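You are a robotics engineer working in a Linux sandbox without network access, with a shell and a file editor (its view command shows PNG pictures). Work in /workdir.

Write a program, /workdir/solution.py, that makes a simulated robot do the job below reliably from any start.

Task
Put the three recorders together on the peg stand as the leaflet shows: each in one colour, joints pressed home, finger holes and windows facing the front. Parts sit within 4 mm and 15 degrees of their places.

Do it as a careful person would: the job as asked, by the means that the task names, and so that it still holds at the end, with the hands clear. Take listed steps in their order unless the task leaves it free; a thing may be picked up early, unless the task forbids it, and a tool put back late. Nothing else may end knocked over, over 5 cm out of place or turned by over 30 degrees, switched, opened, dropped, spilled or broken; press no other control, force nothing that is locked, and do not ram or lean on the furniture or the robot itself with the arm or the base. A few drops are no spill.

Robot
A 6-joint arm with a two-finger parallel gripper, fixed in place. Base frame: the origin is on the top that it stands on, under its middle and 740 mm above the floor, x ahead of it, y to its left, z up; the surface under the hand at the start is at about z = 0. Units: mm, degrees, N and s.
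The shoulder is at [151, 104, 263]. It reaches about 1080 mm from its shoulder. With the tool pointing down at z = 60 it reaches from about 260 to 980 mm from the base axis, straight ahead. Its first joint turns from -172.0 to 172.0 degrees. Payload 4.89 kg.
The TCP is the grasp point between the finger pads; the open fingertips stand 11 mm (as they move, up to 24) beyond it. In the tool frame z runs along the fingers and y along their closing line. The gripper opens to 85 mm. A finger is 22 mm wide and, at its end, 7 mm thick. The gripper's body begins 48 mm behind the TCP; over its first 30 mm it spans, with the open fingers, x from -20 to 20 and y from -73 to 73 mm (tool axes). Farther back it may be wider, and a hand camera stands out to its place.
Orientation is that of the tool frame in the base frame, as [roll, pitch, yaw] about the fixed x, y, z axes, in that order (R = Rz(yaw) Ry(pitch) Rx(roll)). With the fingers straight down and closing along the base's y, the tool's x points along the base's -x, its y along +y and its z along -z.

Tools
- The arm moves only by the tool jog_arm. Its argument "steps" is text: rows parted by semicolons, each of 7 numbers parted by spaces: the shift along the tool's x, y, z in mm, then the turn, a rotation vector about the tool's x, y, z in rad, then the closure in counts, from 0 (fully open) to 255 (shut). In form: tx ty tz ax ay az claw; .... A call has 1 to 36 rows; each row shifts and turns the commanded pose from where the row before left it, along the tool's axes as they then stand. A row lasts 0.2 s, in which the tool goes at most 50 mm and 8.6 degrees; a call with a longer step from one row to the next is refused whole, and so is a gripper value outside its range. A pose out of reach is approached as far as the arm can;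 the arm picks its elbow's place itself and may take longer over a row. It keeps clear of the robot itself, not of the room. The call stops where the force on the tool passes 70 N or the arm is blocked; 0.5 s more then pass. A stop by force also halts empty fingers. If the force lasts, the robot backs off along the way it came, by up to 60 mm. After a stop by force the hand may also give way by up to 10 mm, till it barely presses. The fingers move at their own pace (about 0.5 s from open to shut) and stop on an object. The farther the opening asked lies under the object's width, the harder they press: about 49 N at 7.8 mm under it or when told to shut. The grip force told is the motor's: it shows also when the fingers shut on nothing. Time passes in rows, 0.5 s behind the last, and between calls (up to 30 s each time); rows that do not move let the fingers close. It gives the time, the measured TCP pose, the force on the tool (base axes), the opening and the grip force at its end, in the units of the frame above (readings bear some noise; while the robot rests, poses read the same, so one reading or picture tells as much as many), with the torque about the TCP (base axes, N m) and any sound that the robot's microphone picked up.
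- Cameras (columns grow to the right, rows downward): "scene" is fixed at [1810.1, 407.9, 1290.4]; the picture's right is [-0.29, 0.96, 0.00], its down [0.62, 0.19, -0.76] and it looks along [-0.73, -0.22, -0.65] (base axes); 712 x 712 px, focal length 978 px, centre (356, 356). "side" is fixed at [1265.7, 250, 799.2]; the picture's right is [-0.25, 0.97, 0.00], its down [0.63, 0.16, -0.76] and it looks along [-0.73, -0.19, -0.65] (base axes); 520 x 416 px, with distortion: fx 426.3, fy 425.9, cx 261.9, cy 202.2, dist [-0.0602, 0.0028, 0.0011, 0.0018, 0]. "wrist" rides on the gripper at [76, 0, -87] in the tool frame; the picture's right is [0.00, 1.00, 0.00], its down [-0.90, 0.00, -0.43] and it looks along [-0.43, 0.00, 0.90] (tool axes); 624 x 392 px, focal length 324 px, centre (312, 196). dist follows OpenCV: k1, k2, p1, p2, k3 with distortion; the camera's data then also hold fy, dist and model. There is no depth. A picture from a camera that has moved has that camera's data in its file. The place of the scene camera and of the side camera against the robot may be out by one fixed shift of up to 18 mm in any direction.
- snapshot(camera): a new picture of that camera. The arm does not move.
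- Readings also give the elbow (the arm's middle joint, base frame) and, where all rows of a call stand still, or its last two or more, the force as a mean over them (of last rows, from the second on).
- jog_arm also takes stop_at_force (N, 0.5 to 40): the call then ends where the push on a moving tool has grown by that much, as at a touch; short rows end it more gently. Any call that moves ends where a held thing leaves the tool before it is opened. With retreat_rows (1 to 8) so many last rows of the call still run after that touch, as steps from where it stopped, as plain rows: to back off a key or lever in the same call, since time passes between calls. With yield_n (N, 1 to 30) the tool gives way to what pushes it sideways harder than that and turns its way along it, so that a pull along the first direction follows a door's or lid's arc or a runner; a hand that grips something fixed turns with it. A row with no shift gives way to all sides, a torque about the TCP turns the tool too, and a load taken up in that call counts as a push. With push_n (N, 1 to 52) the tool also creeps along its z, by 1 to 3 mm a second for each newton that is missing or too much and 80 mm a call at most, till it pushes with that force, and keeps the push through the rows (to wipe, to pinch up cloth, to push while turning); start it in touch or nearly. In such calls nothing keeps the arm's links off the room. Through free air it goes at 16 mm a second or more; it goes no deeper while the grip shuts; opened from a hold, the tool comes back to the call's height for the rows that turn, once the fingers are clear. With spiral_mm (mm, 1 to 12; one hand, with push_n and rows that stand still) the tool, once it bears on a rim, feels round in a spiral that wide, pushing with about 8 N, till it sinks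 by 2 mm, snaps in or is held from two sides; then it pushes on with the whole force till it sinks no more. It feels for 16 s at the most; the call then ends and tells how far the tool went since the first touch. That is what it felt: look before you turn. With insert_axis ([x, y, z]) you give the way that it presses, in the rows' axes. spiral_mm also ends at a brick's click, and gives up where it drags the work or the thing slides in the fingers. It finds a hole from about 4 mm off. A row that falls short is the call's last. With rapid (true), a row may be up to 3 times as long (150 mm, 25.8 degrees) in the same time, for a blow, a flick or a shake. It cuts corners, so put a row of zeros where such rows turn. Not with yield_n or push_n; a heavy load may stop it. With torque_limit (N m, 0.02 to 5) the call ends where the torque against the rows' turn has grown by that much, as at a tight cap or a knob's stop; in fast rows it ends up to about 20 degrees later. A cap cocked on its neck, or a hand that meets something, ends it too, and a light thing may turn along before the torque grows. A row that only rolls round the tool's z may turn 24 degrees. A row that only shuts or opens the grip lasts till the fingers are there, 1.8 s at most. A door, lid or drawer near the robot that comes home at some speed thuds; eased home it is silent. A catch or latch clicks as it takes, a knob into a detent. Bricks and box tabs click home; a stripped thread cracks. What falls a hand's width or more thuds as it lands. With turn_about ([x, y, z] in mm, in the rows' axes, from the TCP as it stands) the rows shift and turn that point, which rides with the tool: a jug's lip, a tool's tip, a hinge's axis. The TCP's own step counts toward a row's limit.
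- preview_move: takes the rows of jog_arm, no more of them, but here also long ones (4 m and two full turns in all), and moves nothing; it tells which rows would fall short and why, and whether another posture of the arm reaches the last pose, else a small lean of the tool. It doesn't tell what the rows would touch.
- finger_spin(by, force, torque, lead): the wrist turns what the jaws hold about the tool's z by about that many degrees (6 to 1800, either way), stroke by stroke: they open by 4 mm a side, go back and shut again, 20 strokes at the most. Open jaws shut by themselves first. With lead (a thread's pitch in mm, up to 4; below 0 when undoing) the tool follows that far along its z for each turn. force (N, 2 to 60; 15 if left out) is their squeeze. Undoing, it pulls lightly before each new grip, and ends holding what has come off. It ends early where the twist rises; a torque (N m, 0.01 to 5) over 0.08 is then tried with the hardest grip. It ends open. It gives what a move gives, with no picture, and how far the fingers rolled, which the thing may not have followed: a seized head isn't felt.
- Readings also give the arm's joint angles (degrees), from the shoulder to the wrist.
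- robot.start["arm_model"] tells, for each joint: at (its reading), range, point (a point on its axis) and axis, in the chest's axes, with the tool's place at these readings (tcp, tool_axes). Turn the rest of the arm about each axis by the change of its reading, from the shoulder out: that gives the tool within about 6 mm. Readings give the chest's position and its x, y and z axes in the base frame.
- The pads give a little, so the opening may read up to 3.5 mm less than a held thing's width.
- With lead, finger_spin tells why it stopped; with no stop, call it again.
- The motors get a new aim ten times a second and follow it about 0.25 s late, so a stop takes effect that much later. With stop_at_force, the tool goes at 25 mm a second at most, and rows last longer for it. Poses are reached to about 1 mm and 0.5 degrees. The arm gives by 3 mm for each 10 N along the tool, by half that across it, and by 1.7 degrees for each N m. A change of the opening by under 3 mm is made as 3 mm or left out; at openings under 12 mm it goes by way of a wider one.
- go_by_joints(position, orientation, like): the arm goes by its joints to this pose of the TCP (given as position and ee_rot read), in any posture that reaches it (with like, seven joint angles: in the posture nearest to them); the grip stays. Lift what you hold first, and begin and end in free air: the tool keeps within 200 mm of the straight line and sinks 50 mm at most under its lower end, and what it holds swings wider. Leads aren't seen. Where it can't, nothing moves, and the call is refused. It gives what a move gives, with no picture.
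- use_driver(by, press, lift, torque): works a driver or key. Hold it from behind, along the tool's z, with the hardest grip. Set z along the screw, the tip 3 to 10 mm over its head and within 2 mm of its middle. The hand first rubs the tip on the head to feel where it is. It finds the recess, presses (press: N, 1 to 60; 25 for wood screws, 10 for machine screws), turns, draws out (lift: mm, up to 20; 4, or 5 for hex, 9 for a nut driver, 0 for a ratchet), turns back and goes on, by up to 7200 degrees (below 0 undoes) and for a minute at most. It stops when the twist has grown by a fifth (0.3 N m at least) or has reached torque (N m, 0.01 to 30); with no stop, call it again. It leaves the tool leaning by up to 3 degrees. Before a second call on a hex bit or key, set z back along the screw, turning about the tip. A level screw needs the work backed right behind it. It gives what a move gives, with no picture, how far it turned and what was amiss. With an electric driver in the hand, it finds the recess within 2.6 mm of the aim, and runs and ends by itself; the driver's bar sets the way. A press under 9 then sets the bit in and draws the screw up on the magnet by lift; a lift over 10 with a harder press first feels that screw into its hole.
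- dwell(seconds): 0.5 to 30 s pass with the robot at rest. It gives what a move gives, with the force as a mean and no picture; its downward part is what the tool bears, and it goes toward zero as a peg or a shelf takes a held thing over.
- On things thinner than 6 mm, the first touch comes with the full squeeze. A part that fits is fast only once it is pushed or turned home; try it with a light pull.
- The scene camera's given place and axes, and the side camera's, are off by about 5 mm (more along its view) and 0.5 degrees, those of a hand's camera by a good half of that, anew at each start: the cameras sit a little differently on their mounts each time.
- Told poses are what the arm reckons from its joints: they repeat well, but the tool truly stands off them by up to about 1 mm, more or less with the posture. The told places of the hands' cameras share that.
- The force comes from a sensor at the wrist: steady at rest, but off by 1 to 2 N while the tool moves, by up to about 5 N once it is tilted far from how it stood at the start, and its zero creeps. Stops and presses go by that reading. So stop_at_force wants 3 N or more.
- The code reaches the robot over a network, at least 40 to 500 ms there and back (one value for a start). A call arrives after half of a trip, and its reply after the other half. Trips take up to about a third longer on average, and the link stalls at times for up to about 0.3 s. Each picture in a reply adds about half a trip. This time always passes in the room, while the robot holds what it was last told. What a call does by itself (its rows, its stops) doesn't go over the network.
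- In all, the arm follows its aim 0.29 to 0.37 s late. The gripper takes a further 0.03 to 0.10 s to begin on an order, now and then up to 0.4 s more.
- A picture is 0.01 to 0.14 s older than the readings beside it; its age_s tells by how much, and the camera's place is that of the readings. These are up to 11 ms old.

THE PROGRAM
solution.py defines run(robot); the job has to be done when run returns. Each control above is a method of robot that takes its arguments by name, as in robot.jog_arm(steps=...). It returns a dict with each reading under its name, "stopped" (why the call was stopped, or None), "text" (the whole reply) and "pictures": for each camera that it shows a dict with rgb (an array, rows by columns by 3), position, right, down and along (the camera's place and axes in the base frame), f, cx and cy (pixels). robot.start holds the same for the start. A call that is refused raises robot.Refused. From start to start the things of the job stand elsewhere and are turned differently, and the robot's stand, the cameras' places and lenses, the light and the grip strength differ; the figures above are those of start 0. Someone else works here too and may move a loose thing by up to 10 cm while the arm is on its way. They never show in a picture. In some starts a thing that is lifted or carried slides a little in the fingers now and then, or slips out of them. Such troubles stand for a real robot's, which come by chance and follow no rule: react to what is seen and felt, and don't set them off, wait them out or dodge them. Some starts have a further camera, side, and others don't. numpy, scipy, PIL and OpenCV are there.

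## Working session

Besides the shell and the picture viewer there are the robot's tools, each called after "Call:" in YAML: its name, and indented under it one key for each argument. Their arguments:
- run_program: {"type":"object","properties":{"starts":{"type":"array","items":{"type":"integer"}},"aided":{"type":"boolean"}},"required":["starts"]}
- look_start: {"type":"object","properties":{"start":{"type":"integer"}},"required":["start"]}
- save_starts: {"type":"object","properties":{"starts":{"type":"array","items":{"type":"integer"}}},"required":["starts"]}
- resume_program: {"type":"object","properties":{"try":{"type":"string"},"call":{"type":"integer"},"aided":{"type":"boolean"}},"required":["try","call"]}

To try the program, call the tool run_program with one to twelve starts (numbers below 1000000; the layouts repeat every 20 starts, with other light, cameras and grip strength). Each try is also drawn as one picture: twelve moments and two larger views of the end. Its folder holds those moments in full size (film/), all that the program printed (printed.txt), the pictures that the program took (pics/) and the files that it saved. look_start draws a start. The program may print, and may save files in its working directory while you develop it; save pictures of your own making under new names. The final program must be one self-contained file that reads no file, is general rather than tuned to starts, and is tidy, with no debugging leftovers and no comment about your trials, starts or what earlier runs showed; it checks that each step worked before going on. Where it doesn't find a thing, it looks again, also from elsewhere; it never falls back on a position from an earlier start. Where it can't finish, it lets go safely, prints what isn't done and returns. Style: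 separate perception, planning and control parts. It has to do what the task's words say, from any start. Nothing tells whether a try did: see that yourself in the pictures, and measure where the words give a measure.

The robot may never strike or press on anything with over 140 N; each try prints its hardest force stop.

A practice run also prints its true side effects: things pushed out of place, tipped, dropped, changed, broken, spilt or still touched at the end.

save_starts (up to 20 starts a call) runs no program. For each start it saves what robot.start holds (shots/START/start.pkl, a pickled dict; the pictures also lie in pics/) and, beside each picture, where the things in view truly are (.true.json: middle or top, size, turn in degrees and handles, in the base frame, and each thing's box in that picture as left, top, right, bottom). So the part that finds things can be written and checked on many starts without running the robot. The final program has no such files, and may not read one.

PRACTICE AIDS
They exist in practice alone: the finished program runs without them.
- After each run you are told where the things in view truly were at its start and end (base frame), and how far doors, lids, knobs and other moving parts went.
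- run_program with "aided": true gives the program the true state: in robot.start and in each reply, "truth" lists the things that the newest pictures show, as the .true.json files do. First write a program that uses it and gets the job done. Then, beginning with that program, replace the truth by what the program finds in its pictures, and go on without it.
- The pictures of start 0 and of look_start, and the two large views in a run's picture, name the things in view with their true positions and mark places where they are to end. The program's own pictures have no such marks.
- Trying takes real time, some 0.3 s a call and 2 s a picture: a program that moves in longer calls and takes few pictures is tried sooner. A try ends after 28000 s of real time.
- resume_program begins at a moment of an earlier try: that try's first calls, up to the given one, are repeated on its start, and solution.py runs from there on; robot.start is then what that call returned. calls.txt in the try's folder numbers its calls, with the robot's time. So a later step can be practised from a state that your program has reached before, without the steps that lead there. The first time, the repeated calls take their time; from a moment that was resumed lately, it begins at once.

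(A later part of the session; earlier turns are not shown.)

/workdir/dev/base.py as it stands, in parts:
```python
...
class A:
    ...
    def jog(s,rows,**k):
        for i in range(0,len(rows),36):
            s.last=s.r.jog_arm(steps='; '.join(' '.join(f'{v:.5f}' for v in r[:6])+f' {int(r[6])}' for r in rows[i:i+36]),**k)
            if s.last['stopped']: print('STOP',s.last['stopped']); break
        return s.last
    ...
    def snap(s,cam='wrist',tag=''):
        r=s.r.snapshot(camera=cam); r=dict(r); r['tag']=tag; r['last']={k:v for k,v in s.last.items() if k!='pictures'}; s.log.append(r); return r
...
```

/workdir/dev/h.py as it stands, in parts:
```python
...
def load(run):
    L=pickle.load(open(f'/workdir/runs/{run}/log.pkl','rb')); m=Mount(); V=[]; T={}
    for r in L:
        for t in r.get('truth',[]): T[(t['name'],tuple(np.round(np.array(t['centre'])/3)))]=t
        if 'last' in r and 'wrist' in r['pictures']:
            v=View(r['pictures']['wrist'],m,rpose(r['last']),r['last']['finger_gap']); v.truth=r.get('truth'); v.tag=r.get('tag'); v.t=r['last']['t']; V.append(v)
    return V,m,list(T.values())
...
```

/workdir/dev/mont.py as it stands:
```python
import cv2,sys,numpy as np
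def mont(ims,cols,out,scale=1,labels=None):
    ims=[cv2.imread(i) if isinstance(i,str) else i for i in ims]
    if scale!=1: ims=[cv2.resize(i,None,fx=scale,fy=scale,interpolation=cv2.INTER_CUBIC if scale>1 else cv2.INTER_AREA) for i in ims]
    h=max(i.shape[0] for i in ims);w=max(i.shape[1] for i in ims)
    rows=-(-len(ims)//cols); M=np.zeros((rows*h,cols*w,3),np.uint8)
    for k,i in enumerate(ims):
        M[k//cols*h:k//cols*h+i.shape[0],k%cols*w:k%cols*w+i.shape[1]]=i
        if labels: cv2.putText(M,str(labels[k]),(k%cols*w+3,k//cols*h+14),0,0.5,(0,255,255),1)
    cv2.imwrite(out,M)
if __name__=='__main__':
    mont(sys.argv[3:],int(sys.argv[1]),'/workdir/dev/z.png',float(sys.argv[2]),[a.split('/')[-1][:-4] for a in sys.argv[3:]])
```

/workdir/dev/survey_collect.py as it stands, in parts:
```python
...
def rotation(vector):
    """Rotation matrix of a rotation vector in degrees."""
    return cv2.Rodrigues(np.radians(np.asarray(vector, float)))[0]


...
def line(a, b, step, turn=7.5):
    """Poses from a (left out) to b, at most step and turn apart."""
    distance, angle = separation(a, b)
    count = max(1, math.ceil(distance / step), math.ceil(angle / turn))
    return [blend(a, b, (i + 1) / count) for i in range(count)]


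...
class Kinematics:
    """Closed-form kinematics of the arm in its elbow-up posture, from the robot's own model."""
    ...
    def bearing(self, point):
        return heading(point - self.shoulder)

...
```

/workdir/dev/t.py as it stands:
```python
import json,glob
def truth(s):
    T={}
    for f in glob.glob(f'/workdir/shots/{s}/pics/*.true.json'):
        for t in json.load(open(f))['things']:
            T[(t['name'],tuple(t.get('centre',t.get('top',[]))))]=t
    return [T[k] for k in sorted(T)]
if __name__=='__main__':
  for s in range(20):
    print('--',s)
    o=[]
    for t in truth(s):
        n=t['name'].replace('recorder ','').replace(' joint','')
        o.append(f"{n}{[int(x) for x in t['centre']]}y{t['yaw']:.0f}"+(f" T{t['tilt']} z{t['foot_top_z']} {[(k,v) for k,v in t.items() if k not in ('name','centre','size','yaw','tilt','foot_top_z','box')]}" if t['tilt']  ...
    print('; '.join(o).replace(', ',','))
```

Call:
resume_program:
  try: "005_start0"
  call: 85
  aided: true

```text
start 0: the program ran to its end; ended at 149 s after 47 calls; force stops 0; side effects: wr blue head is still touched; picture: runs/007_start0/film.png
truly, at the start (base frame, mm): recorder peg stand middle [459.0, 165.0, 49.0], turned 33.0 degrees; recorder foot joint middle [607.0, 361.0, 43.0], turned -16.0 degrees; recorder foot joint middle [406.0, -116.0, 43.0], turned 91.0 degrees; recorder foot joint middle [465.0, -80.0, 43.0], turned -4.0 degrees; recorder middle joint middle [384.0, -216.0, 96.0], turned 61.0 degrees; recorder head joint middle [504.0, -143.0, 76.0], turned 81.0 degrees; recorder middle joint middle [754.0, 419.0, 96.0], turned 94.0 degrees; recorder head joint middle [663.0, 313.0, 76.0], turned 74.0 degrees; recorder middle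 joint middle [444.0, -179.0, 96.0], turned -24.0 degrees; recorder head joint middle [652.0, 414.0, 76.0], turned 9.0 degrees; drying board middle [425.0, -148.0, 21.0], turned 31.0 degrees
truly, at the end (base frame, mm): recorder peg stand middle [459.0, 165.0, 49.0], turned 33.0 degrees; recorder foot joint middle [607.0, 361.0, 43.0], turned -16.0 degrees; recorder foot joint middle [405.0, -116.0, 43.0], turned 91.0 degrees; recorder foot joint middle [533.0, 223.0, 78.0], turned 42.0 degrees; recorder middle joint middle [384.0, -216.0, 96.0], turned 61.0 degrees; recorder head joint middle [503.0, -143.0, 76.0], turned 81.0 degrees; recorder middle joint middle [754.0, 419.0, 96.0], turned 94.0 degrees; recorder head joint middle [663.0, 313.0, 76.0], turned 74.0 degrees; recorder middle joint middle [533.0, 224.0, 178.0], turned 42.0 degrees; recorder head joint middle [534.0, 224.0, 308.0], turned 35.0 degrees; leaflet middle [383.0, 370.0, 133.0], turned 45.0 degrees; drying board middle [680.0, 390.0, 21.0], turned 49.0 degrees
, 224, 54]y41t0 midd[534, 224, 154]y41t0 head[534, 224, 297]y33t1
pushed 321.0 [0.1, -0.5, 0.8] 0.01   peg [459, 165, 49]y33t0 foot[534, 224, 54]y41t0 midd[534, 224, 154]y41t0 head[534, 224, 289]y33t0
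twist 321.0 [0.0, -0.2, 0.2] 0.02   peg [459, 165, 49]y33t0 foot[534, 224, 54]y12t0 midd[534, 224, 154]y12t0 head[534, 224, 289]y5t0
back 321.1 [0.0, 0.0, 0.1] 0.01   peg [459, 165, 49]y33t0 foot[534, 224, 54]y41t0 midd[534, 224, 154]y41t0 head[534, 224, 289]y33t0
pull 324.5 [-0.1, 0.1, 0.1] 0.01   peg [459, 165, 49]y33t0 foot[534, 224, 58]y41t0 midd[534, 224, 158]y41t0 head[534, 224, 293]y33t0
pull 328.1 [-0.2, -0.3, -0.2] -0.01   peg [459, 165, 49]y33t0 foot[534, 224, 61]y41t0 midd[534, 224, 161]y41t0 head[534, 224, 297]y33t0
pull 332.7 [0.1, -0.1, -1.3] -0.01   peg [459, 165, 49]y33t0 foot[534, 224, 66]y41t0 midd[534, 224, 166]y41t0 head[534, 224, 301]y33t0
pull 337.2 [-0.3, -0.2, -1.2] -0.01   peg [459, 165, 49]y33t0 foot[534, 224, 70]y41t0 midd[534, 224, 170]y41t0 head[534, 224, 306]y33t0
STOP stopped in row 11: the force on the tool changed by as much as was asked; the commanded pose now lies on the row's line, as far along as the tool got
p33 314.8 [-0.6, -0.2, 22.6] 0.0 snap  peg [459, 165, 49]y33t0 foot[534, 224, 54]y41t0 midd[534, 224, 154]y41t0 head[535, 224, 284]y35t0
home 314.8 [0.3, -0.2, 0.5] 0.02   peg [459, 165, 49]y33t0 foot[533, 224, 54]y42t0 midd[533, 224, 154]y42t0 head[534, 224, 284]y35t0
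twist 314.8 [-0.1, -0.3, 0.1] 0.01   peg [459, 165, 49]y33t0 foot[534, 224, 54]y13t0 midd[534, 224, 154]y13t0 head[534, 224, 284]y6t0
back 315.1 [0.4, -0.4, 0.2] 0.02   peg [459, 165, 49]y33t0 foot[533, 224, 54]y42t0 midd[533, 224, 154]y42t0 head[534, 224, 284]y35t0
pull 319.2 [-0.1, -0.3, -1.5] 0.0   peg [459, 165, 49]y33t0 foot[533, 223, 58]y42t0 midd[534, 224, 158]y42t0 head[534, 224, 288]y35t0
pull 322.8 [0.2, 0.0, -1.5] 0.01   peg [459, 165, 49]y33t0 foot[533, 223, 62]y42t0 midd[534, 224, 162]y42t0 head[534, 224, 292]y35t0
pull 327.1 [-0.2, -0.1, -1.3] 0.0   peg [459, 165, 49]y33t0 foot[533, 223, 66]y42t0 midd[533, 224, 166]y42t0 head[534, 224, 296]y35t0
pull 331.2 [-0.2, 0.1, -1.5] 0.0   peg [459, 165, 49]y33t0 foot[533, 223, 70]y42t0 midd[533, 224, 170]y42t0 head[534, 224, 300]y35t0
pull 334.6 [-0.5, 0.1, -1.4] 0.01   peg [459, 165, 49]y33t0 foot[533, 223, 74]y42t0 midd[533, 224, 174]y42t0 head[534, 224, 304]y35t0
pull 339.5 [-0.1, -0.6, -1.4] 0.0   peg [459, 165, 49]y33t0 foot[533, 223, 78]y42t0 midd[533, 224, 178]y42t0 head[534, 224, 308]y35t0
```

```bash
cd /workdir && head -6 runs/007_start0/printed.txt; grep -n "" runs/005_start0/printed.txt | sed -n 10,42p | cut -c1-250
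```

```text
touch 329.0 [0.0, -0.6, 2.4] 0.0   peg [459, 165, 49]y33t0 foot[534, 224, 54]y41t0 midd[533, 224, 154]y41t0 head[534, 224, 296]y33t1
grip 112 110.3 47.5 0.1 [534.4, 223.6, 328.2] [-0.2, -0.2, -0.1]
open 328.2 [-0.2, -0.2, -0.1] 0.01   peg [459, 165, 49]y33t0 foot[534, 224, 54]y41t0 midd[534, 224, 154]y41t0 head[534, 224, 297]y33t1
grip 255 114.1 30.0 48.7 [534.4, 223.6, 328.4] [-0.3, -0.2, 0.4]
shut 328.4 [-0.3, -0.2, 0.4] 0.01   peg [459, 165, 49]y33t0 foot[534, 224, 54]y41t0 midd[534, 224, 154]y41t0 head[534, 224, 297]y33t1
twist 328.5 [0.0, -0.3, 0.3] 0.02   peg [459, 165, 49]y33t0 foot[534, 224, 54]y41t0 midd[534, 224, 154]y41t0 head[534, 224, 297]y5t1
10:go t 12.0 p [464.9, -79.7, 400.4] err [-0.1  0.3  0.4] 0.28 F [0.0, -0.4, 0.0] gap 48.0 {}
11:   T foot joint [465.0, -80.0, 43.0] -4.0 0 [12.0, 74.0]
12:go t 15.4 p [464.6, -81.0, 65.6] err [-0.4 -1.   0.6] 0.32 F [0.3, 0.1, 0.2] gap 48.0 {}
13:go t 16.3 p [465.2, -79.6, 65.5] err [0.2 0.4 0.5] 0.17 F [0.3, 0.1, 0.1] gap 48.0 {}
14:grip 255 17.4 27.1 48.7 [465.4, -79.5, 65.7] [0.0, 0.2, 1.0]
15:go t 18.9 p [464.2, -79.7, 104.2] err [-0.8  0.3 -0.8] 0.17 F [0.1, -0.2, -0.4] gap 27.1 {}
16:go t 21.0 p [463.9, -81.2, 400.8] err [-1.1 -1.2  0.8] 0.33 F [0.0, 0.1, -0.2] gap 27.1 {}
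17:   T foot joint [464.0, -81.0, 378.0] -3.0 0 [347.0, 409.0]
18:   T peg stand [459.0, 165.0, 49.0] 33.0 0 [0.0, 98.0]
19:go t 23.5 p [532.3, 224.7, 398.6] err [-1.6  0.7 -1.4] 0.32 F [-0.2, -0.5, 0.0] gap 27.1 {}
20:go t 25.5 p [534.9, 223.2, 169.8] err [ 1.  -0.8 -0.2] 0.32 F [-0.1, -0.2, 0.1] gap 27.1 {}
21:   T peg stand [459.0, 165.0, 49.0] 33.0 0 [0.0, 98.0]
22:go t 26.6 p [533.5, 223.5, 170.2] err [-0.4 -0.5  0.2] 0.39 F [0.3, -0.2, 0.0] gap 27.1 {}
23:   T peg stand [459.0, 165.0, 49.0] 33.0 0 [0.0, 98.0]
24:go t 27.6 p [533.3, 224.8, 160.3] err [-0.6  0.8  0.3] 0.39 F [0.2, -0.7, 0.2] gap 27.1 {}
25:go t 28.5 p [534.9, 224.1, 160.4] err [1.  0.1 0.4] 0.32 F [-0.1, -0.1, 0.0] gap 27.1 {}
26:go t 29.4 p [533.7, 223.8, 159.4] err [-0.2 -0.2 -0.6] 0.39 F [-0.1, -0.1, 0.1] gap 27.1 {}
27:STOP stopped in row 5: the force on the tool changed by as much as was asked; the commanded pose now lies on the row's line, as far along as the tool got
28:go t 30.9 p [533.8, 223.8, 146.9] err [-0.1 -0.2 76.9] 0.32 F [0.3, 0.0, 0.8] gap 27.1 {'stopped in row 5': "the force on the tool changed by as much as was asked; the commanded pose now lies on the row's line, as far along as the tool got"}
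29:   T foot joint [534.0, 224.0, 124.0] 34.0 0 [93.0, 155.0]
30: 32.1 [533.8, 223.8, 146.9] [179.8, 0.0, 111.7] F [0.0, -0.3, 0.1] M [0.03, 0.02, 0.01] 27.1 None {'mean force': [0.24, -0.18, 0.12]}
31:grip 112 33.2 47.5 0.0 [533.8, 223.8, 146.9] [0.0, -0.3, 0.4]
32:   T foot joint [534.0, 224.0, 124.0] 34.0 0 [93.0, 155.0]
33:go t 35.2 p [533.4, 224.8, 400.5] err [-0.5  0.8  0.5] 0.27 F [0.1, -0.2, -0.5] gap 47.5 {}
34:go t 38.0 p [443.5, -179.7, 400.0] err [-0.5 -0.7  0. ] 0.28 F [0.1, -0.5, -0.3] gap 47.5 {}
35:   T middle joint [444.0, -179.0, 96.0] -24.0 0 [12.0, 180.0]
36:go t 40.6 p [445.1, -179.3, 140.6] err [ 1.1 -0.3  0.6] 0.47 F [0.1, -0.3, 0.1] gap 47.5 {}
37:go t 41.5 p [443.2, -178.9, 140.3] err [-0.8  0.1  0.3] 0.46 F [0.0, -0.3, 0.2] gap 47.5 {}
38:grip 255 43.2 23.2 48.8 [443.8, -179.1, 139.7] [0.1, 0.0, 0.5]
39:go t 44.9 p [443.4, -178.8, 179.9] err [-0.6  0.2 -0.1] 0.24 F [-0.3, -0.4, -0.9] gap 23.2 {}
40:go t 46.6 p [443.8, -178.0, 400.2] err [-0.2  1.   0.2] 0.32 F [-0.2, -0.5, -0.4] gap 23.2 {}
41:   T middle joint [444.0, -179.0, 357.0] -23.0 0 [273.0, 441.0]
42:go t 49.6 p [534.8, 224.1, 399.2] err [ 0.9  0.1 -0.8] 0.27 F [-0.3, -0.3, -0.6] gap 23.2 {}
```

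```bash
cd /workdir && grep -n "" runs/005_start0/printed.txt | sed -n 43,53p | cut -c1-200; ls runs/005_start0/pics | head -30; ls runs; rm -f dev/z.png; python - <<'E'
exec(open('/workdir/dev/h.py').read())
L=pickle.load(open('runs/005_start0/log.pkl','rb'))
ims=[];lab=[]
for i in (4,5,6,9,10,11):
    for k,p in L[i]['pictures'].items():
        ims.append(p['rgb'][:,:,::-1]); lab.append(f"{i} {k} t={L[i]['last']['t']}")
mont(ims,3,'dev/z.png',1,lab)
E
```

```text
43:go t 51.1 p [534.4, 223.6, 238.4] err [ 0.5 -0.4  5.4] 0.34 F [-0.7, -0.4, 14.6] gap 23.2 {}
44:go t 52.0 p [534.6, 223.6, 233.5] err [ 0.7 -0.4  0.5] 0.27 F [-0.9, 0.1, 14.5] gap 23.2 {}
45:go t 52.9 p [533.7, 224.6, 232.4] err [-0.2  0.6 -0.6] 0.55 F [1.0, 0.8, 12.5] gap 23.2 {}
46:   T middle joint [534.0, 224.0, 189.0] 34.0 0 [105.0, 273.0]
47:   T foot joint [534.0, 224.0, 85.0] 34.0 2 [53.0, 117.0]
48:STOP stopped in row 12: the force on the tool changed by as much as was asked; the commanded pose now lies on the row's line, as far along as the tool got
49:go t 56.1 p [533.1, 223.7, 201.1] err [-0.8 -0.3 13.1] 0.32 F [0.7, 0.1, -0.8] gap 23.2 {'heard': 'snap', 'stopped in row 12': "the force on the tool changed by as much as was asked; the commanded 
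50:   T middle joint [533.0, 224.0, 157.0] 34.0 0 [73.0, 242.0]
51:   T foot joint [533.0, 223.0, 57.0] 34.0 0 [26.0, 89.0]
52:push4 58.1 [532.6, 223.7, 197.7] [-179.8, -0.1, 176.3] F [0.3, -0.1, 4.7] M [0.08, -0.13, 0.01] 23.2 None {'mean force': [0.45, -0.06, 2.72]}
53:   T middle joint [533.0, 223.0, 154.0] 34.0 0 [70.0, 238.0]
000_scene.json
000_scene.png
000_side.json
000_side.png
000_wrist.json
000_wrist.png
013_wrist.json
013_wrist.png
020_wrist.json
020_wrist.png
021_wrist.json
021_wrist.png
025_wrist.json
025_wrist.png
027_wrist.json
027_wrist.png
033_wrist.json
033_wrist.png
036_wrist.json
036_wrist.png
040_wrist.json
040_wrist.png
048_wrist.json
048_wrist.png
054_wrist.json
054_wrist.png
056_wrist.json
056_wrist.png
072_wrist.json
072_wrist.png
002_start5
003_start0
004_start0
005_start0
006_start1
006_start10
006_start11
006_start2
006_start3
006_start4
006_start5
006_start7
006_start8
006_start9
007_start0
```

View /workdir/dev/z.png

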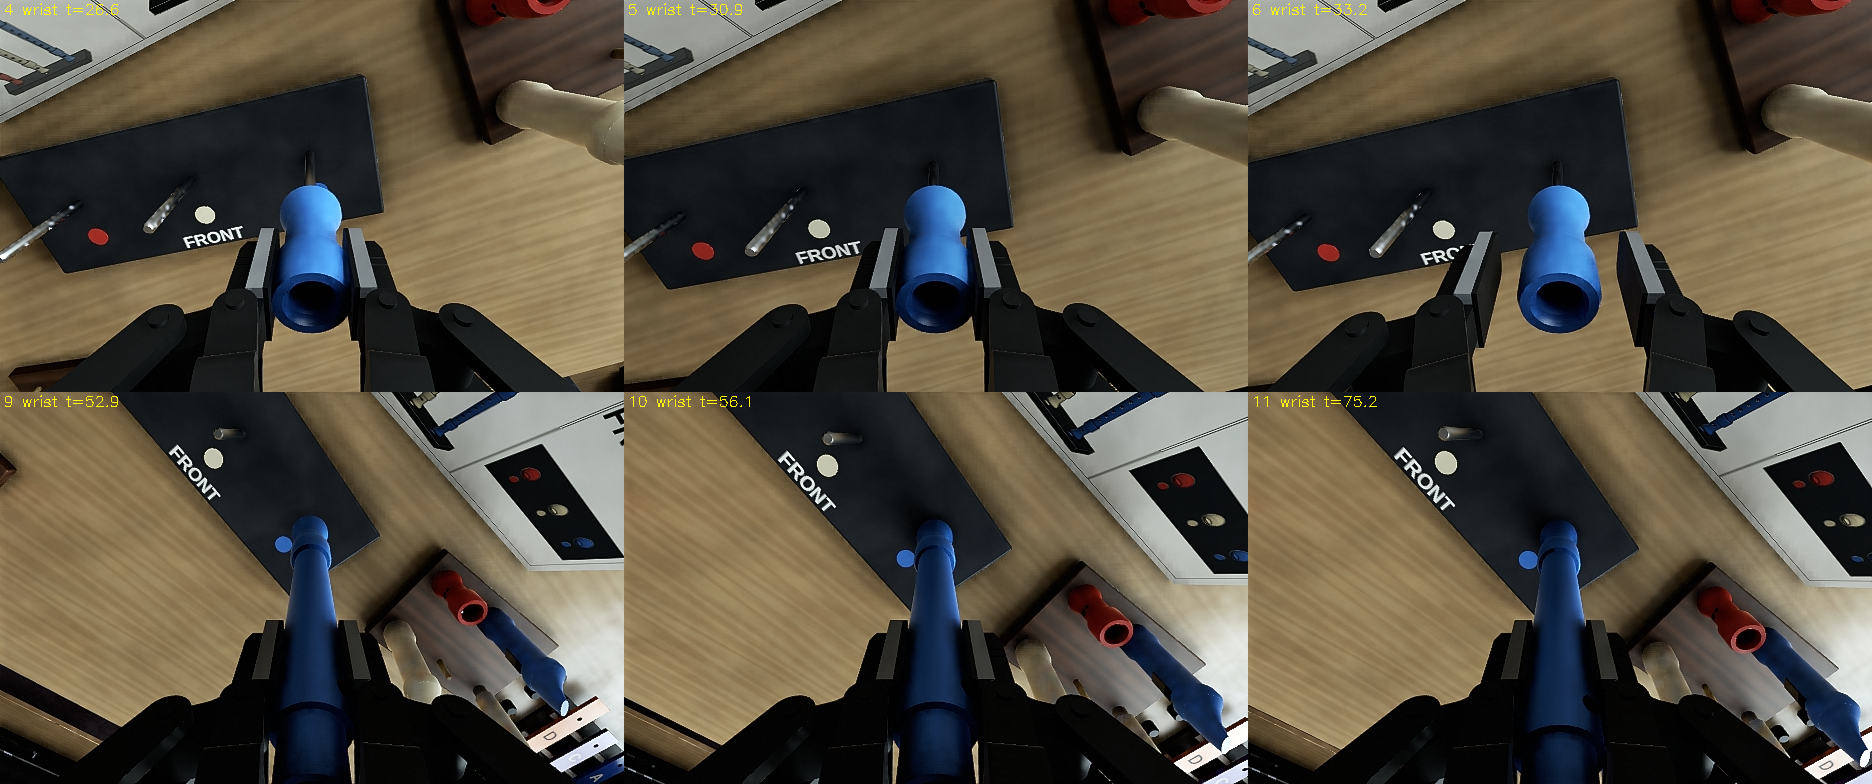

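```bash
cd /workdir && sed -n 19,29p runs/005_start0/calls.txt | paste -sd' '; cat dev/base.py > solution.py && cat >> solution.py <<'E'
def run(robot):
    a=A(robot); a.claw=255
    def T(tag):
        r=a.last; s=robot.snapshot(camera='side')
        o=[f"{t['name'][9:13]}{[int(x) for x in t['centre']]}y{t['yaw']:.0f}t{t['tilt']}" for t in s['truth'] if ('joint' in t['name'] and np.hypot(t['centre'][0]-534,t['centre'][1]-224)<40)]
        print(tag,r['position'],r['force'],r.get('heard',''),(r['stopped'] or '')[:18],' '.join(o),file=f)
    def F(tag): r=a.last; print(tag,r['position'],r['force'],r.get('heard',''),file=f)
    def rows(r,n,**k): a.jog([list(r)+[a.claw]]*n,**k)
    Z=[0]*6; f=open('log.txt','w')
    T('s')
    for i in range(8): rows([0,0,1.5,0,0,0],2); F('down')
    T('')
    for i in range(8): rows([0,0,-1.5,0,0,0],2); F('up')
    T('')
    for i in range(15): rows([0,0,3,0,0,0],2); F('down')
    T('')
    for i in range(15): rows([0,0,-3,0,0,0],2); F('up')
    T('')
    for i in range(15): rows([0,0,3,0,0,0],2); F('down')
    T(''); f.close()
E
```

```text
19 23.5 s jog_arm 20 25.5 s jog_arm 21 25.6 s snapshot 22 26.6 s jog_arm 23 26.6 s snapshot 24 27.6 s jog_arm 25 28.5 s jog_arm 26 29.4 s jog_arm 27 30.9 s jog_arm 28 31.0 s snapshot 29 32.1 s dwell
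```

Call:
resume_program:
  try: "005_start0"
  call: 24
  aided: true

```text
start 0: the program ran to its end; ended at 97 s after 67 calls; force stops 0; side effects: wr blue foot is still touched; picture: runs/008_start0/film.png
truly, at the start (base frame, mm): recorder peg stand middle [459.0, 165.0, 49.0], turned 33.0 degrees; recorder foot joint middle [607.0, 361.0, 43.0], turned -16.0 degrees; recorder foot joint middle [406.0, -116.0, 43.0], turned 91.0 degrees; recorder foot joint middle [465.0, -80.0, 43.0], turned -4.0 degrees; recorder middle joint middle [384.0, -216.0, 96.0], turned 61.0 degrees; recorder head joint middle [504.0, -143.0, 76.0], turned 81.0 degrees; recorder middle joint middle [754.0, 419.0, 96.0], turned 94.0 degrees; recorder head joint middle [663.0, 313.0, 76.0], turned 74.0 degrees; recorder middle joint middle [444.0, -179.0, 96.0], turned -24.0 degrees; recorder head joint middle [652.0, 414.0, 76.0], turned 9.0 degrees; drying board middle [425.0, -148.0, 21.0], turned 31.0 degrees
truly, at the end (base frame, mm): recorder peg stand middle [459.0, 165.0, 49.0], turned 34.0 degrees; recorder foot joint middle [607.0, 361.0, 43.0], turned -16.0 degrees; recorder foot joint middle [405.0, -116.0, 43.0], turned 91.0 degrees; recorder foot joint middle [534.0, 224.0, 54.0], turned 34.0 degrees; recorder middle joint middle [384.0, -216.0, 96.0], turned 61.0 degrees; recorder head joint middle [503.0, -143.0, 76.0], turned 81.0 degrees; recorder middle joint middle [754.0, 419.0, 96.0], turned 94.0 degrees; recorder head joint middle [663.0, 313.0, 76.0], turned 74.0 degrees; recorder middle joint middle [444.0, -179.0, 96.0], turned -24.0 degrees; recorder head joint middle [652.0, 414.0, 76.0], turned 9.0 degrees; leaflet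 middle [383.0, 370.0, 133.0], turned 45.0 degrees; drying board middle [680.0, 390.0, 21.0], turned 49.0 degrees; pin cap middle [792.0, 467.0, 7.0], turned 45.0 degrees; pin cap middle [767.0, 491.0, 7.0], turned 45.0 degrees; pin cap middle [817.0, 442.0, 7.0], turned 45.0 degrees; pin cap middle [743.0, 516.0, 7.0], turned 45.0 degrees
```

```bash
cd /workdir && cat runs/008_start0/log.txt | tr -d ' ' | paste -sd' '
```

```text
s[533.4,224.7,160.2][0.2,-0.7,0.2]foot[533,225,138]y33t0 down[533.5,224.9,157.1][0.0,-0.2,0.7] down[533.7,224.8,154.0][-0.2,-0.4,0.4] down[533.7,224.7,150.7][0.1,-0.2,0.0] down[533.8,224.8,148.9][-0.1,-0.3,0.4] down[534.0,224.7,147.1][-1.0,-0.6,6.0] down[534.0,224.4,146.5][-2.4,-1.6,12.2] down[534.6,224.0,144.7][-2.7,-1.5,12.9] down[534.5,224.3,141.7][-3.3,-1.4,13.0] [534.5,224.3,141.7][-3.3,-1.4,13.0]foot[534,224,119]y34t1 up[534.5,224.2,141.7][-2.1,-0.8,7.7] up[534.5,224.2,141.7][-0.3,-0.5,0.5] up[534.4,224.1,141.7][0.7,-0.6,-8.6] up[533.8,224.5,144.4][-0.2,-0.5,-11.9] up[534.1,224.2,150.9][0.0,0.0,-0.2] up[533.9,224.3,153.6][0.0,-0.3,-0.2] up[533.8,224.5,157.4][-0.4,-0.3,-0.3] up[533.7,224.3,160.4][-0.4,-0.5,-0.5] [533.7,224.3,160.4][-0.4,-0.5,-0.5]foot[533,224,138]y34t1 down[534.4,224.6,154.2][-0.2,-0.5,-0.1] down[534.4,224.6,147.9][-0.2,0.0,-0.1] down[534.5,224.6,146.6][-3.2,-0.3,12.2] down[534.6,224.4,141.9][-3.9,-1.4,13.2] down[534.6,224.5,135.2][-4.0,-1.0,13.1] down[534.3,224.5,129.1][-3.2,-1.2,13.0] down[534.3,224.4,123.7][-3.6,-1.1,13.0] down[534.1,224.5,117.3][-3.7,-1.1,12.8] down[534.4,224.5,111.3][-3.8,-1.0,12.9] down[534.2,224.4,105.7][-3.7,-1.7,12.8] down[534.3,224.5,99.1][-4.4,-1.2,12.9] down[534.5,224.4,93.5][-4.8,-1.1,13.4] down[534.2,224.3,87.8][-4.2,-0.9,13.4] down[534.0,224.2,81.6][-2.9,-0.4,13.1] down[533.9,224.1,76.7][-2.2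,-0.4,16.0] [533.9,224.1,76.7][-2.2,-0.4,16.0]foot[534,224,54]y34t0 up[533.9,224.1,76.7][-1.3,-0.8,3.4] up[533.6,224.2,78.1][0.9,-0.3,-11.1] up[533.7,224.3,84.1][0.7,-0.3,-11.6] up[533.7,224.3,93.8][0.1,0.0,-11.7] up[533.6,224.1,99.6][0.5,-0.1,-11.7] up[533.8,224.1,106.0][0.3,-0.4,-11.5] up[533.6,224.2,111.7][0.7,-0.1,-12.1] up[533.6,224.4,117.9][0.6,0.1,-12.1] up[533.9,224.4,123.8][0.9,-0.1,-12.1] up[533.5,224.2,129.7][0.5,0.2,-12.0] up[533.8,224.3,135.7][0.1,-0.4,-11.9] up[533.8,224.4,141.7][0.3,-0.2,-11.9] up[534.6,224.4,148.1][0.2,-0.1,-0.2] up[534.7,224.5,153.8][0.1,-0.2,-0.9] up[534.4,224.3,160.1][-0.4,-0.3,-0.5] [534.4,224.3,160.1][-0.4,-0.3,-0.5]foot[534,224,137]y34t1 down[534.4,224.3,153.5][0.0,-0.2,0.4] down[534.3,224.3,148.1][-0.3,-0.1,0.0] down[534.6,224.5,146.5][-3.3,-1.1,12.5] down[534.4,224.5,141.7][-3.8,-1.2,12.9] down[534.2,224.4,135.2][-1.6,-0.7,12.7] down[534.3,224.4,129.2][-3.2,-1.0,13.2] down[534.5,224.6,123.6][-3.5,-0.9,13.0] down[534.1,224.5,117.3][-3.4,-0.9,13.1] down[534.3,224.5,111.1][-3.1,-1.2,13.2] down[534.2,224.2,105.2][-4.0,-1.4,13.2] down[534.2,224.4,98.7][-4.2,-1.3,12.9] down[534.3,224.3,93.2][-4.2,-1.3,13.2] down[534.4,224.2,87.2][-3.7,-0.9,13.1] down[533.9,224.2,81.2][-2.4,-0.7,13.2] down[534.2,224.3,76.9][-2.4,-0.5,17.0] [534.2,224.3,76.9][-2.4,-0.5,17.0]foot[534,224,54]y34t0
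```

```bash
cd /workdir
rm -f dev/z.png; cat > dev/a.py <<'E'
exec(open('/workdir/dev/h.py').read())
from t import truth
ims=[]
for s in range(20):
    st=pickle.load(open(f'shots/{s}/start.pkl','rb')); K=Kinematics(st)
    T=truth(s)
    if s in (1,2,3,4,5,7,8,9,10,11):
        L=pickle.load(open(f'runs/006_start{s}/log.pkl','rb')); T=T+[t for r in L for t in r['truth']]
    im=np.full((400,330,3),255,np.uint8)
    px=lambda p:(int((p[0]+200)/4),int((650-p[1])/4))
    cv2.circle(im,px(K.shoulder),20,(0,0,0),1); cv2.circle(im,px(K.shoulder),52,(160,160,160),1); cv2.circle(im,px([0,0]),3,(0,0,0),-1)
    cv2.line(im,px(K.shoulder),px(st['position']),(200,200,0),1)
    q=[]
    for t in T:
        if 'size' not in t: continue
        c=np.array(t['centre'][:2]); R=rotation(t['yaw']*UP)[:2,:2]; h=np.array(t['size'][:2])/2
        if 'joint' in t['name']:
            cv2.circle(im,px(c),4,(0,0,255) if t['tilt']>10 else (255,0,0),-1); q.append(K.bearing(np.array(t['centre'])))
        else: cv2.polylines(im,[np.array([px(c+R@(h*k)) for k in ([1,1],[1,-1],[-1,-1],[-1,1])])],True,(0,140,0) if t['size'][2]>150 else (90,90,90))
    ims.append(im); print(s,K.shoulder.round(),round(st['joint angles'][0]),round(min(q)),round(max(q)),end=' | ')
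print(K.upper,K.fore,K.side,K.wrist,K.tool)
mont(ims,5,'dev/z.png',1,list(range(20)))
E
python dev/a.py
```

```text
0 [ 60.   0. 263.] -41 -34 35 | 1 [ 60.   0. 263.] -52 -69 -4 | 2 [ 60.   0. 263.] -70 -69 1 | 3 [ 60.  -0. 263.] -13 -32 32 | 4 [ 60.   0. 263.] -36 -64 -19 | 5 [ 60.   0. 263.] -17 -34 15 | 6 [ 60.   0. 263.] 18 -27 26 | 7 [ 60.   0. 263.] 25 -36 17 | 8 [ 60.  -0. 263.] 22 -43 36 | 9 [ 60.   0. 263.] 29 -31 22 | 10 [ 60.   0. 263.] -96 -63 -2 | 11 [ 60.   0. 263.] -21 -18 42 | 12 [ 60.  -0. 263.] 19 -33 25 | 13 [ 60.  -0. 263.] 30 -26 17 | 14 [ 60.   0. 263.] -34 -36 26 | 15 [ 60.   0. 263.] -56 -64 -8 | 16 [ 60.   0. 263.] -99 -67 -9 | 17 [ 60.   0. 263.] -20 -31 12 | 18 [ 60.   0. 263.] -43 -17 31 | 19 [ 60.   0. 263.] 23 -30 21 | 424.993525465785 391.9767797054628 133.95126000000002 99.95522999999994 242.07237
```

View /workdir/dev/z.png

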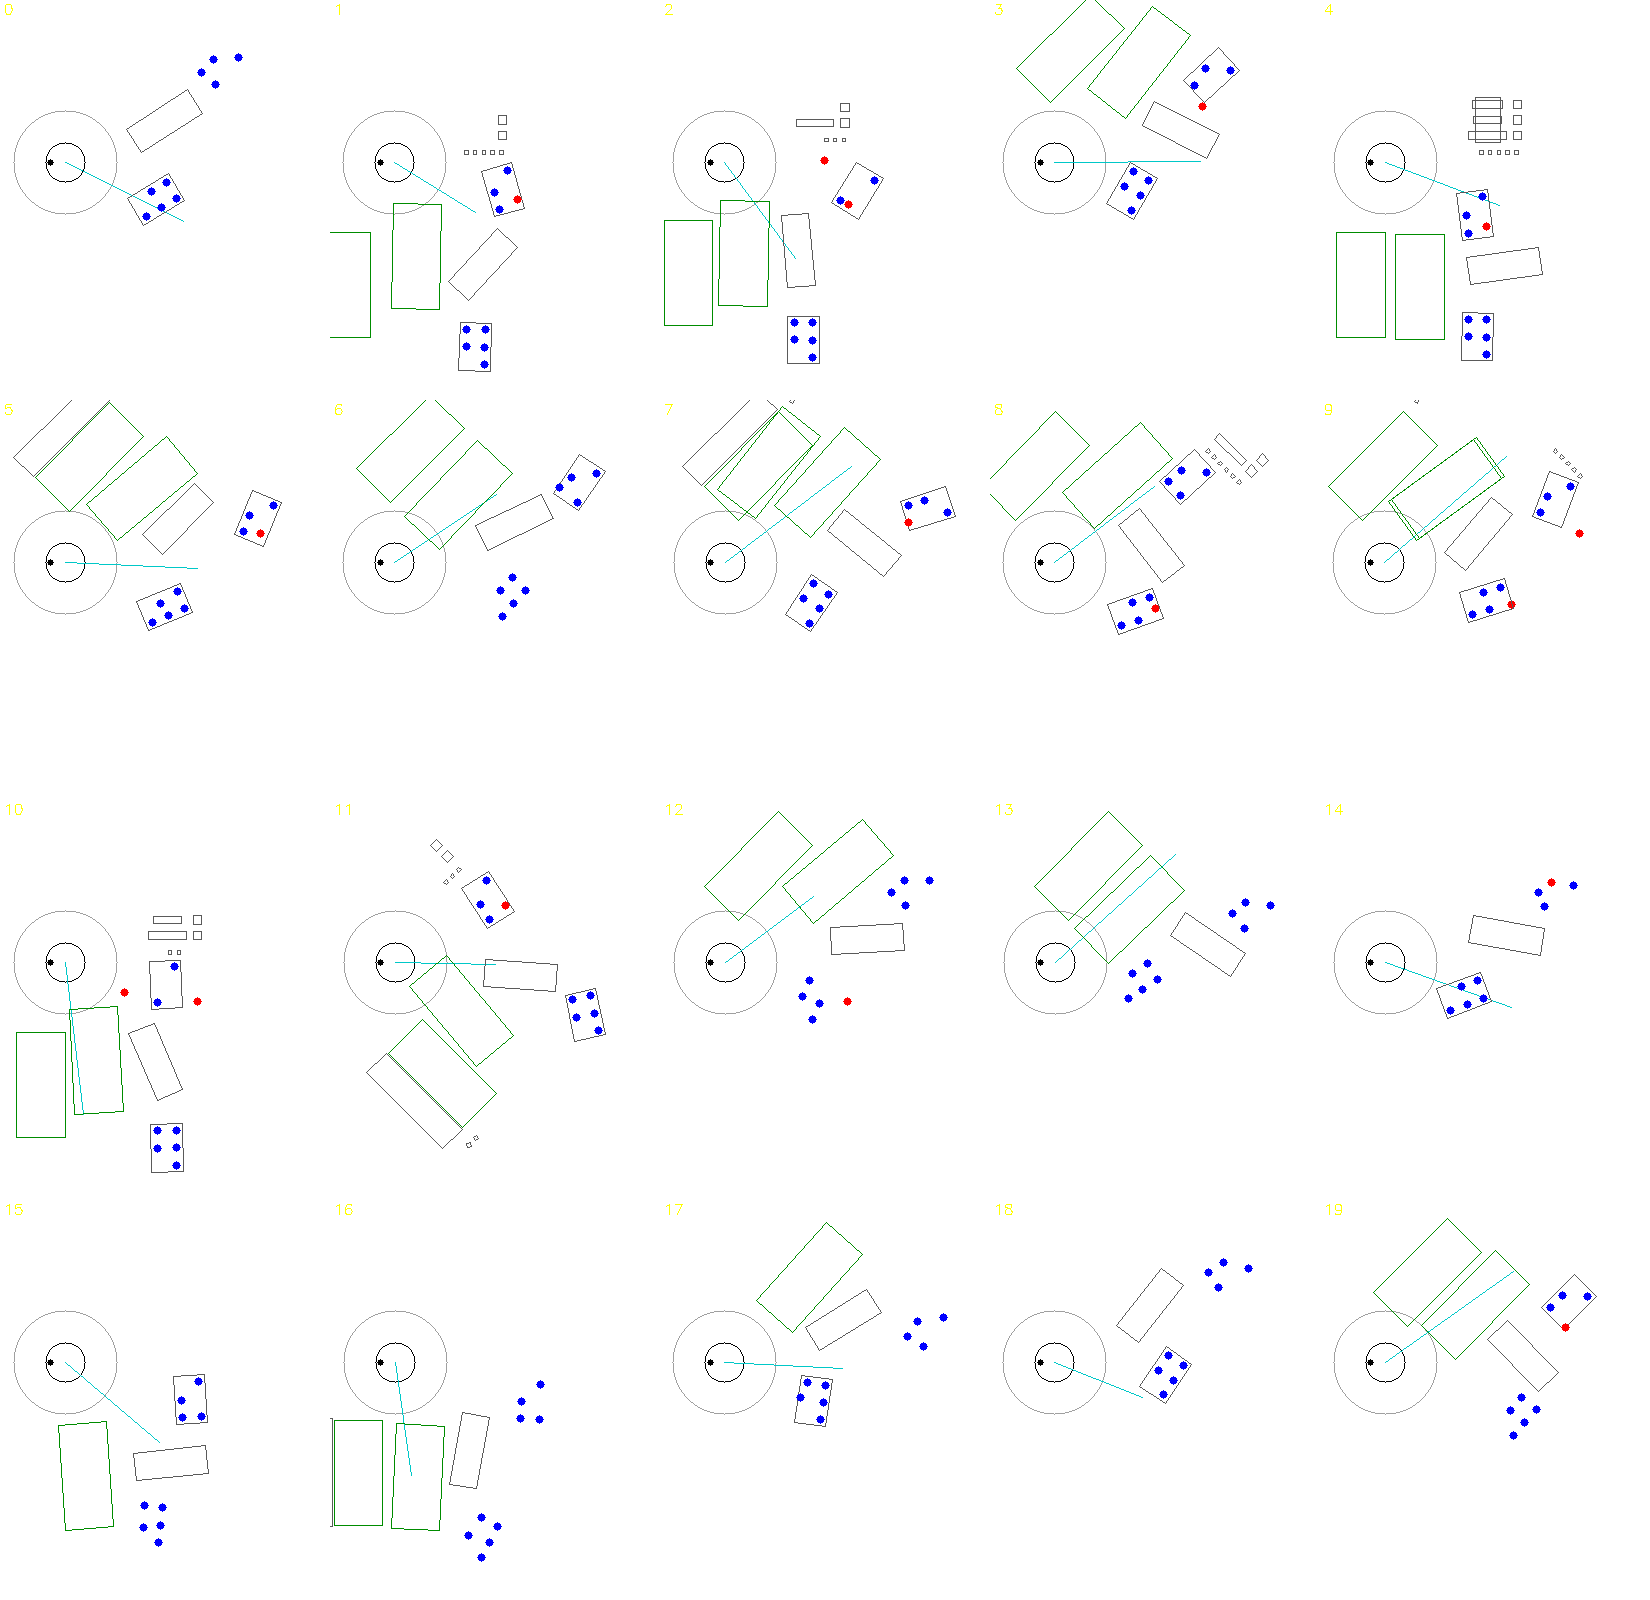

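```bash
cd /workdir && python - <<'E'
import pickle,numpy as np
for s in (1,2,3,4,5,7,8,9,10,11):
    L=pickle.load(open(f'runs/006_start{s}/log.pkl','rb')); last={}; o=[]
    for i,r in enumerate(L):
        q=(r.get('last') or r)['joint angles']
        for t in r['truth']:
            if t['name'] in('leaflet','patch chart'):
                k=(tuple(int(x) for x in t['centre'][:2]),int(t['yaw']))
                if last.get(t['name'])!=k: o.append(f"[{i} {t['name']} {k}]")
                last[t['name']]=k
                if s in (7,9): o.append(t['name'][0]+str(i))
    print(s,[round((r.get('last') or r)['joint angles'][0]) for r in L],' '.join(o))
E
ls runs/006_start7/film runs/006_start9/film; rm -f dev/z.png; python dev/mont.py 3 0.9 runs/006_start9/pics/000_scene.png $(ls runs/006_start9/film/* | sed -n '2p;3p') runs/006_start7/pics/000_scene.png $(ls runs/006_start7/film/* | sed -n '2p;3p')
```

```text
1 [-52, -108, -96, -66, -36, -6, -5, -27, -48, -71, -92, -100, -60, -68] [0 leaflet ((145, -375), 89)] [1 patch chart ((-136, -490), -90)]
2 [-70, -108, -96, -67, -37, -7, -6, -28, -50, -72, -94, -100, -63, -73] [0 leaflet ((136, -365), 89)] [1 patch chart ((-86, -440), -90)]
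3 [-13, -62, -32, -2, 28, 58, 59, 37, 15, -7, -29, -51, 3, -5] [4 leaflet ((395, 401), 52)] [4 patch chart ((123, 457), -135)]
4 [-36, -107, -87, -58, -27, 2, 4, -18, -40, -62, -84, -100, -50, -57] [1 patch chart ((-36, -490), -90)] [1 leaflet ((200, -498), 90)]
5 [-17, -56, -25, 5, 34, 65, 66, 44, 22, 0, -22, -44, 9, 0] [3 leaflet ((367, 295), 40)] [4 patch chart ((158, 422), -135)]
7 [25, -68, -38, -9, 21, 51, 53, 30, 9, -14, -35, -58, -2, -10] [0 leaflet ((470, 319), 48)] l0 [0 patch chart ((194, 386), -135)] p0 l3 l4 [4 patch chart ((236, 399), -128)] p4 p5 p6 l7 l8 l12 l13
8 [22, -66, -37, -6, 24, 53, 55, 32, 11, -11, -33, -56, -5, -16] [0 leaflet ((311, 348), 42)] [5 patch chart ((-19, 386), -135)]
9 [29, -59, -29, 1, 30, 60, 62, 40, 18, -4, -26, -48, 2, -10] [0 leaflet ((300, 291), 36)] l0 [3 leaflet ((311, 298), 36)] l3 l4 [5 patch chart ((52, 386), -135)] p5 l5 l12 l13
10 [-96, -108, -94, -64, -34, -4, -3, -25, -47, -69, -91, -100, -59, -66] [0 patch chart ((-36, -490), -90)] [0 leaflet ((185, -392), 93)]
11 [-21, -82, -52, -22, 8, 38, 39, 17, -5, -27, -49, -71, -17, -26] [0 leaflet ((326, -193), 130)] [1 patch chart ((250, -443), -45)] [1 leaflet ((326, -194), 130)]
runs/006_start7/film:
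00_0s.png
01_9s.png
02_15s.png
03_21s.png
04_31s.png
05_36s.png
06_36s.png
07_44s.png
08_50s.png
09_58s.png
10_66s.png
11_66s.png

runs/006_start9/film:
00_0s.png
01_9s.png
02_15s.png
03_22s.png
04_32s.png
05_37s.png
06_45s.png
07_50s.png
08_59s.png
09_64s.png
10_69s.png
11_70s.png
```

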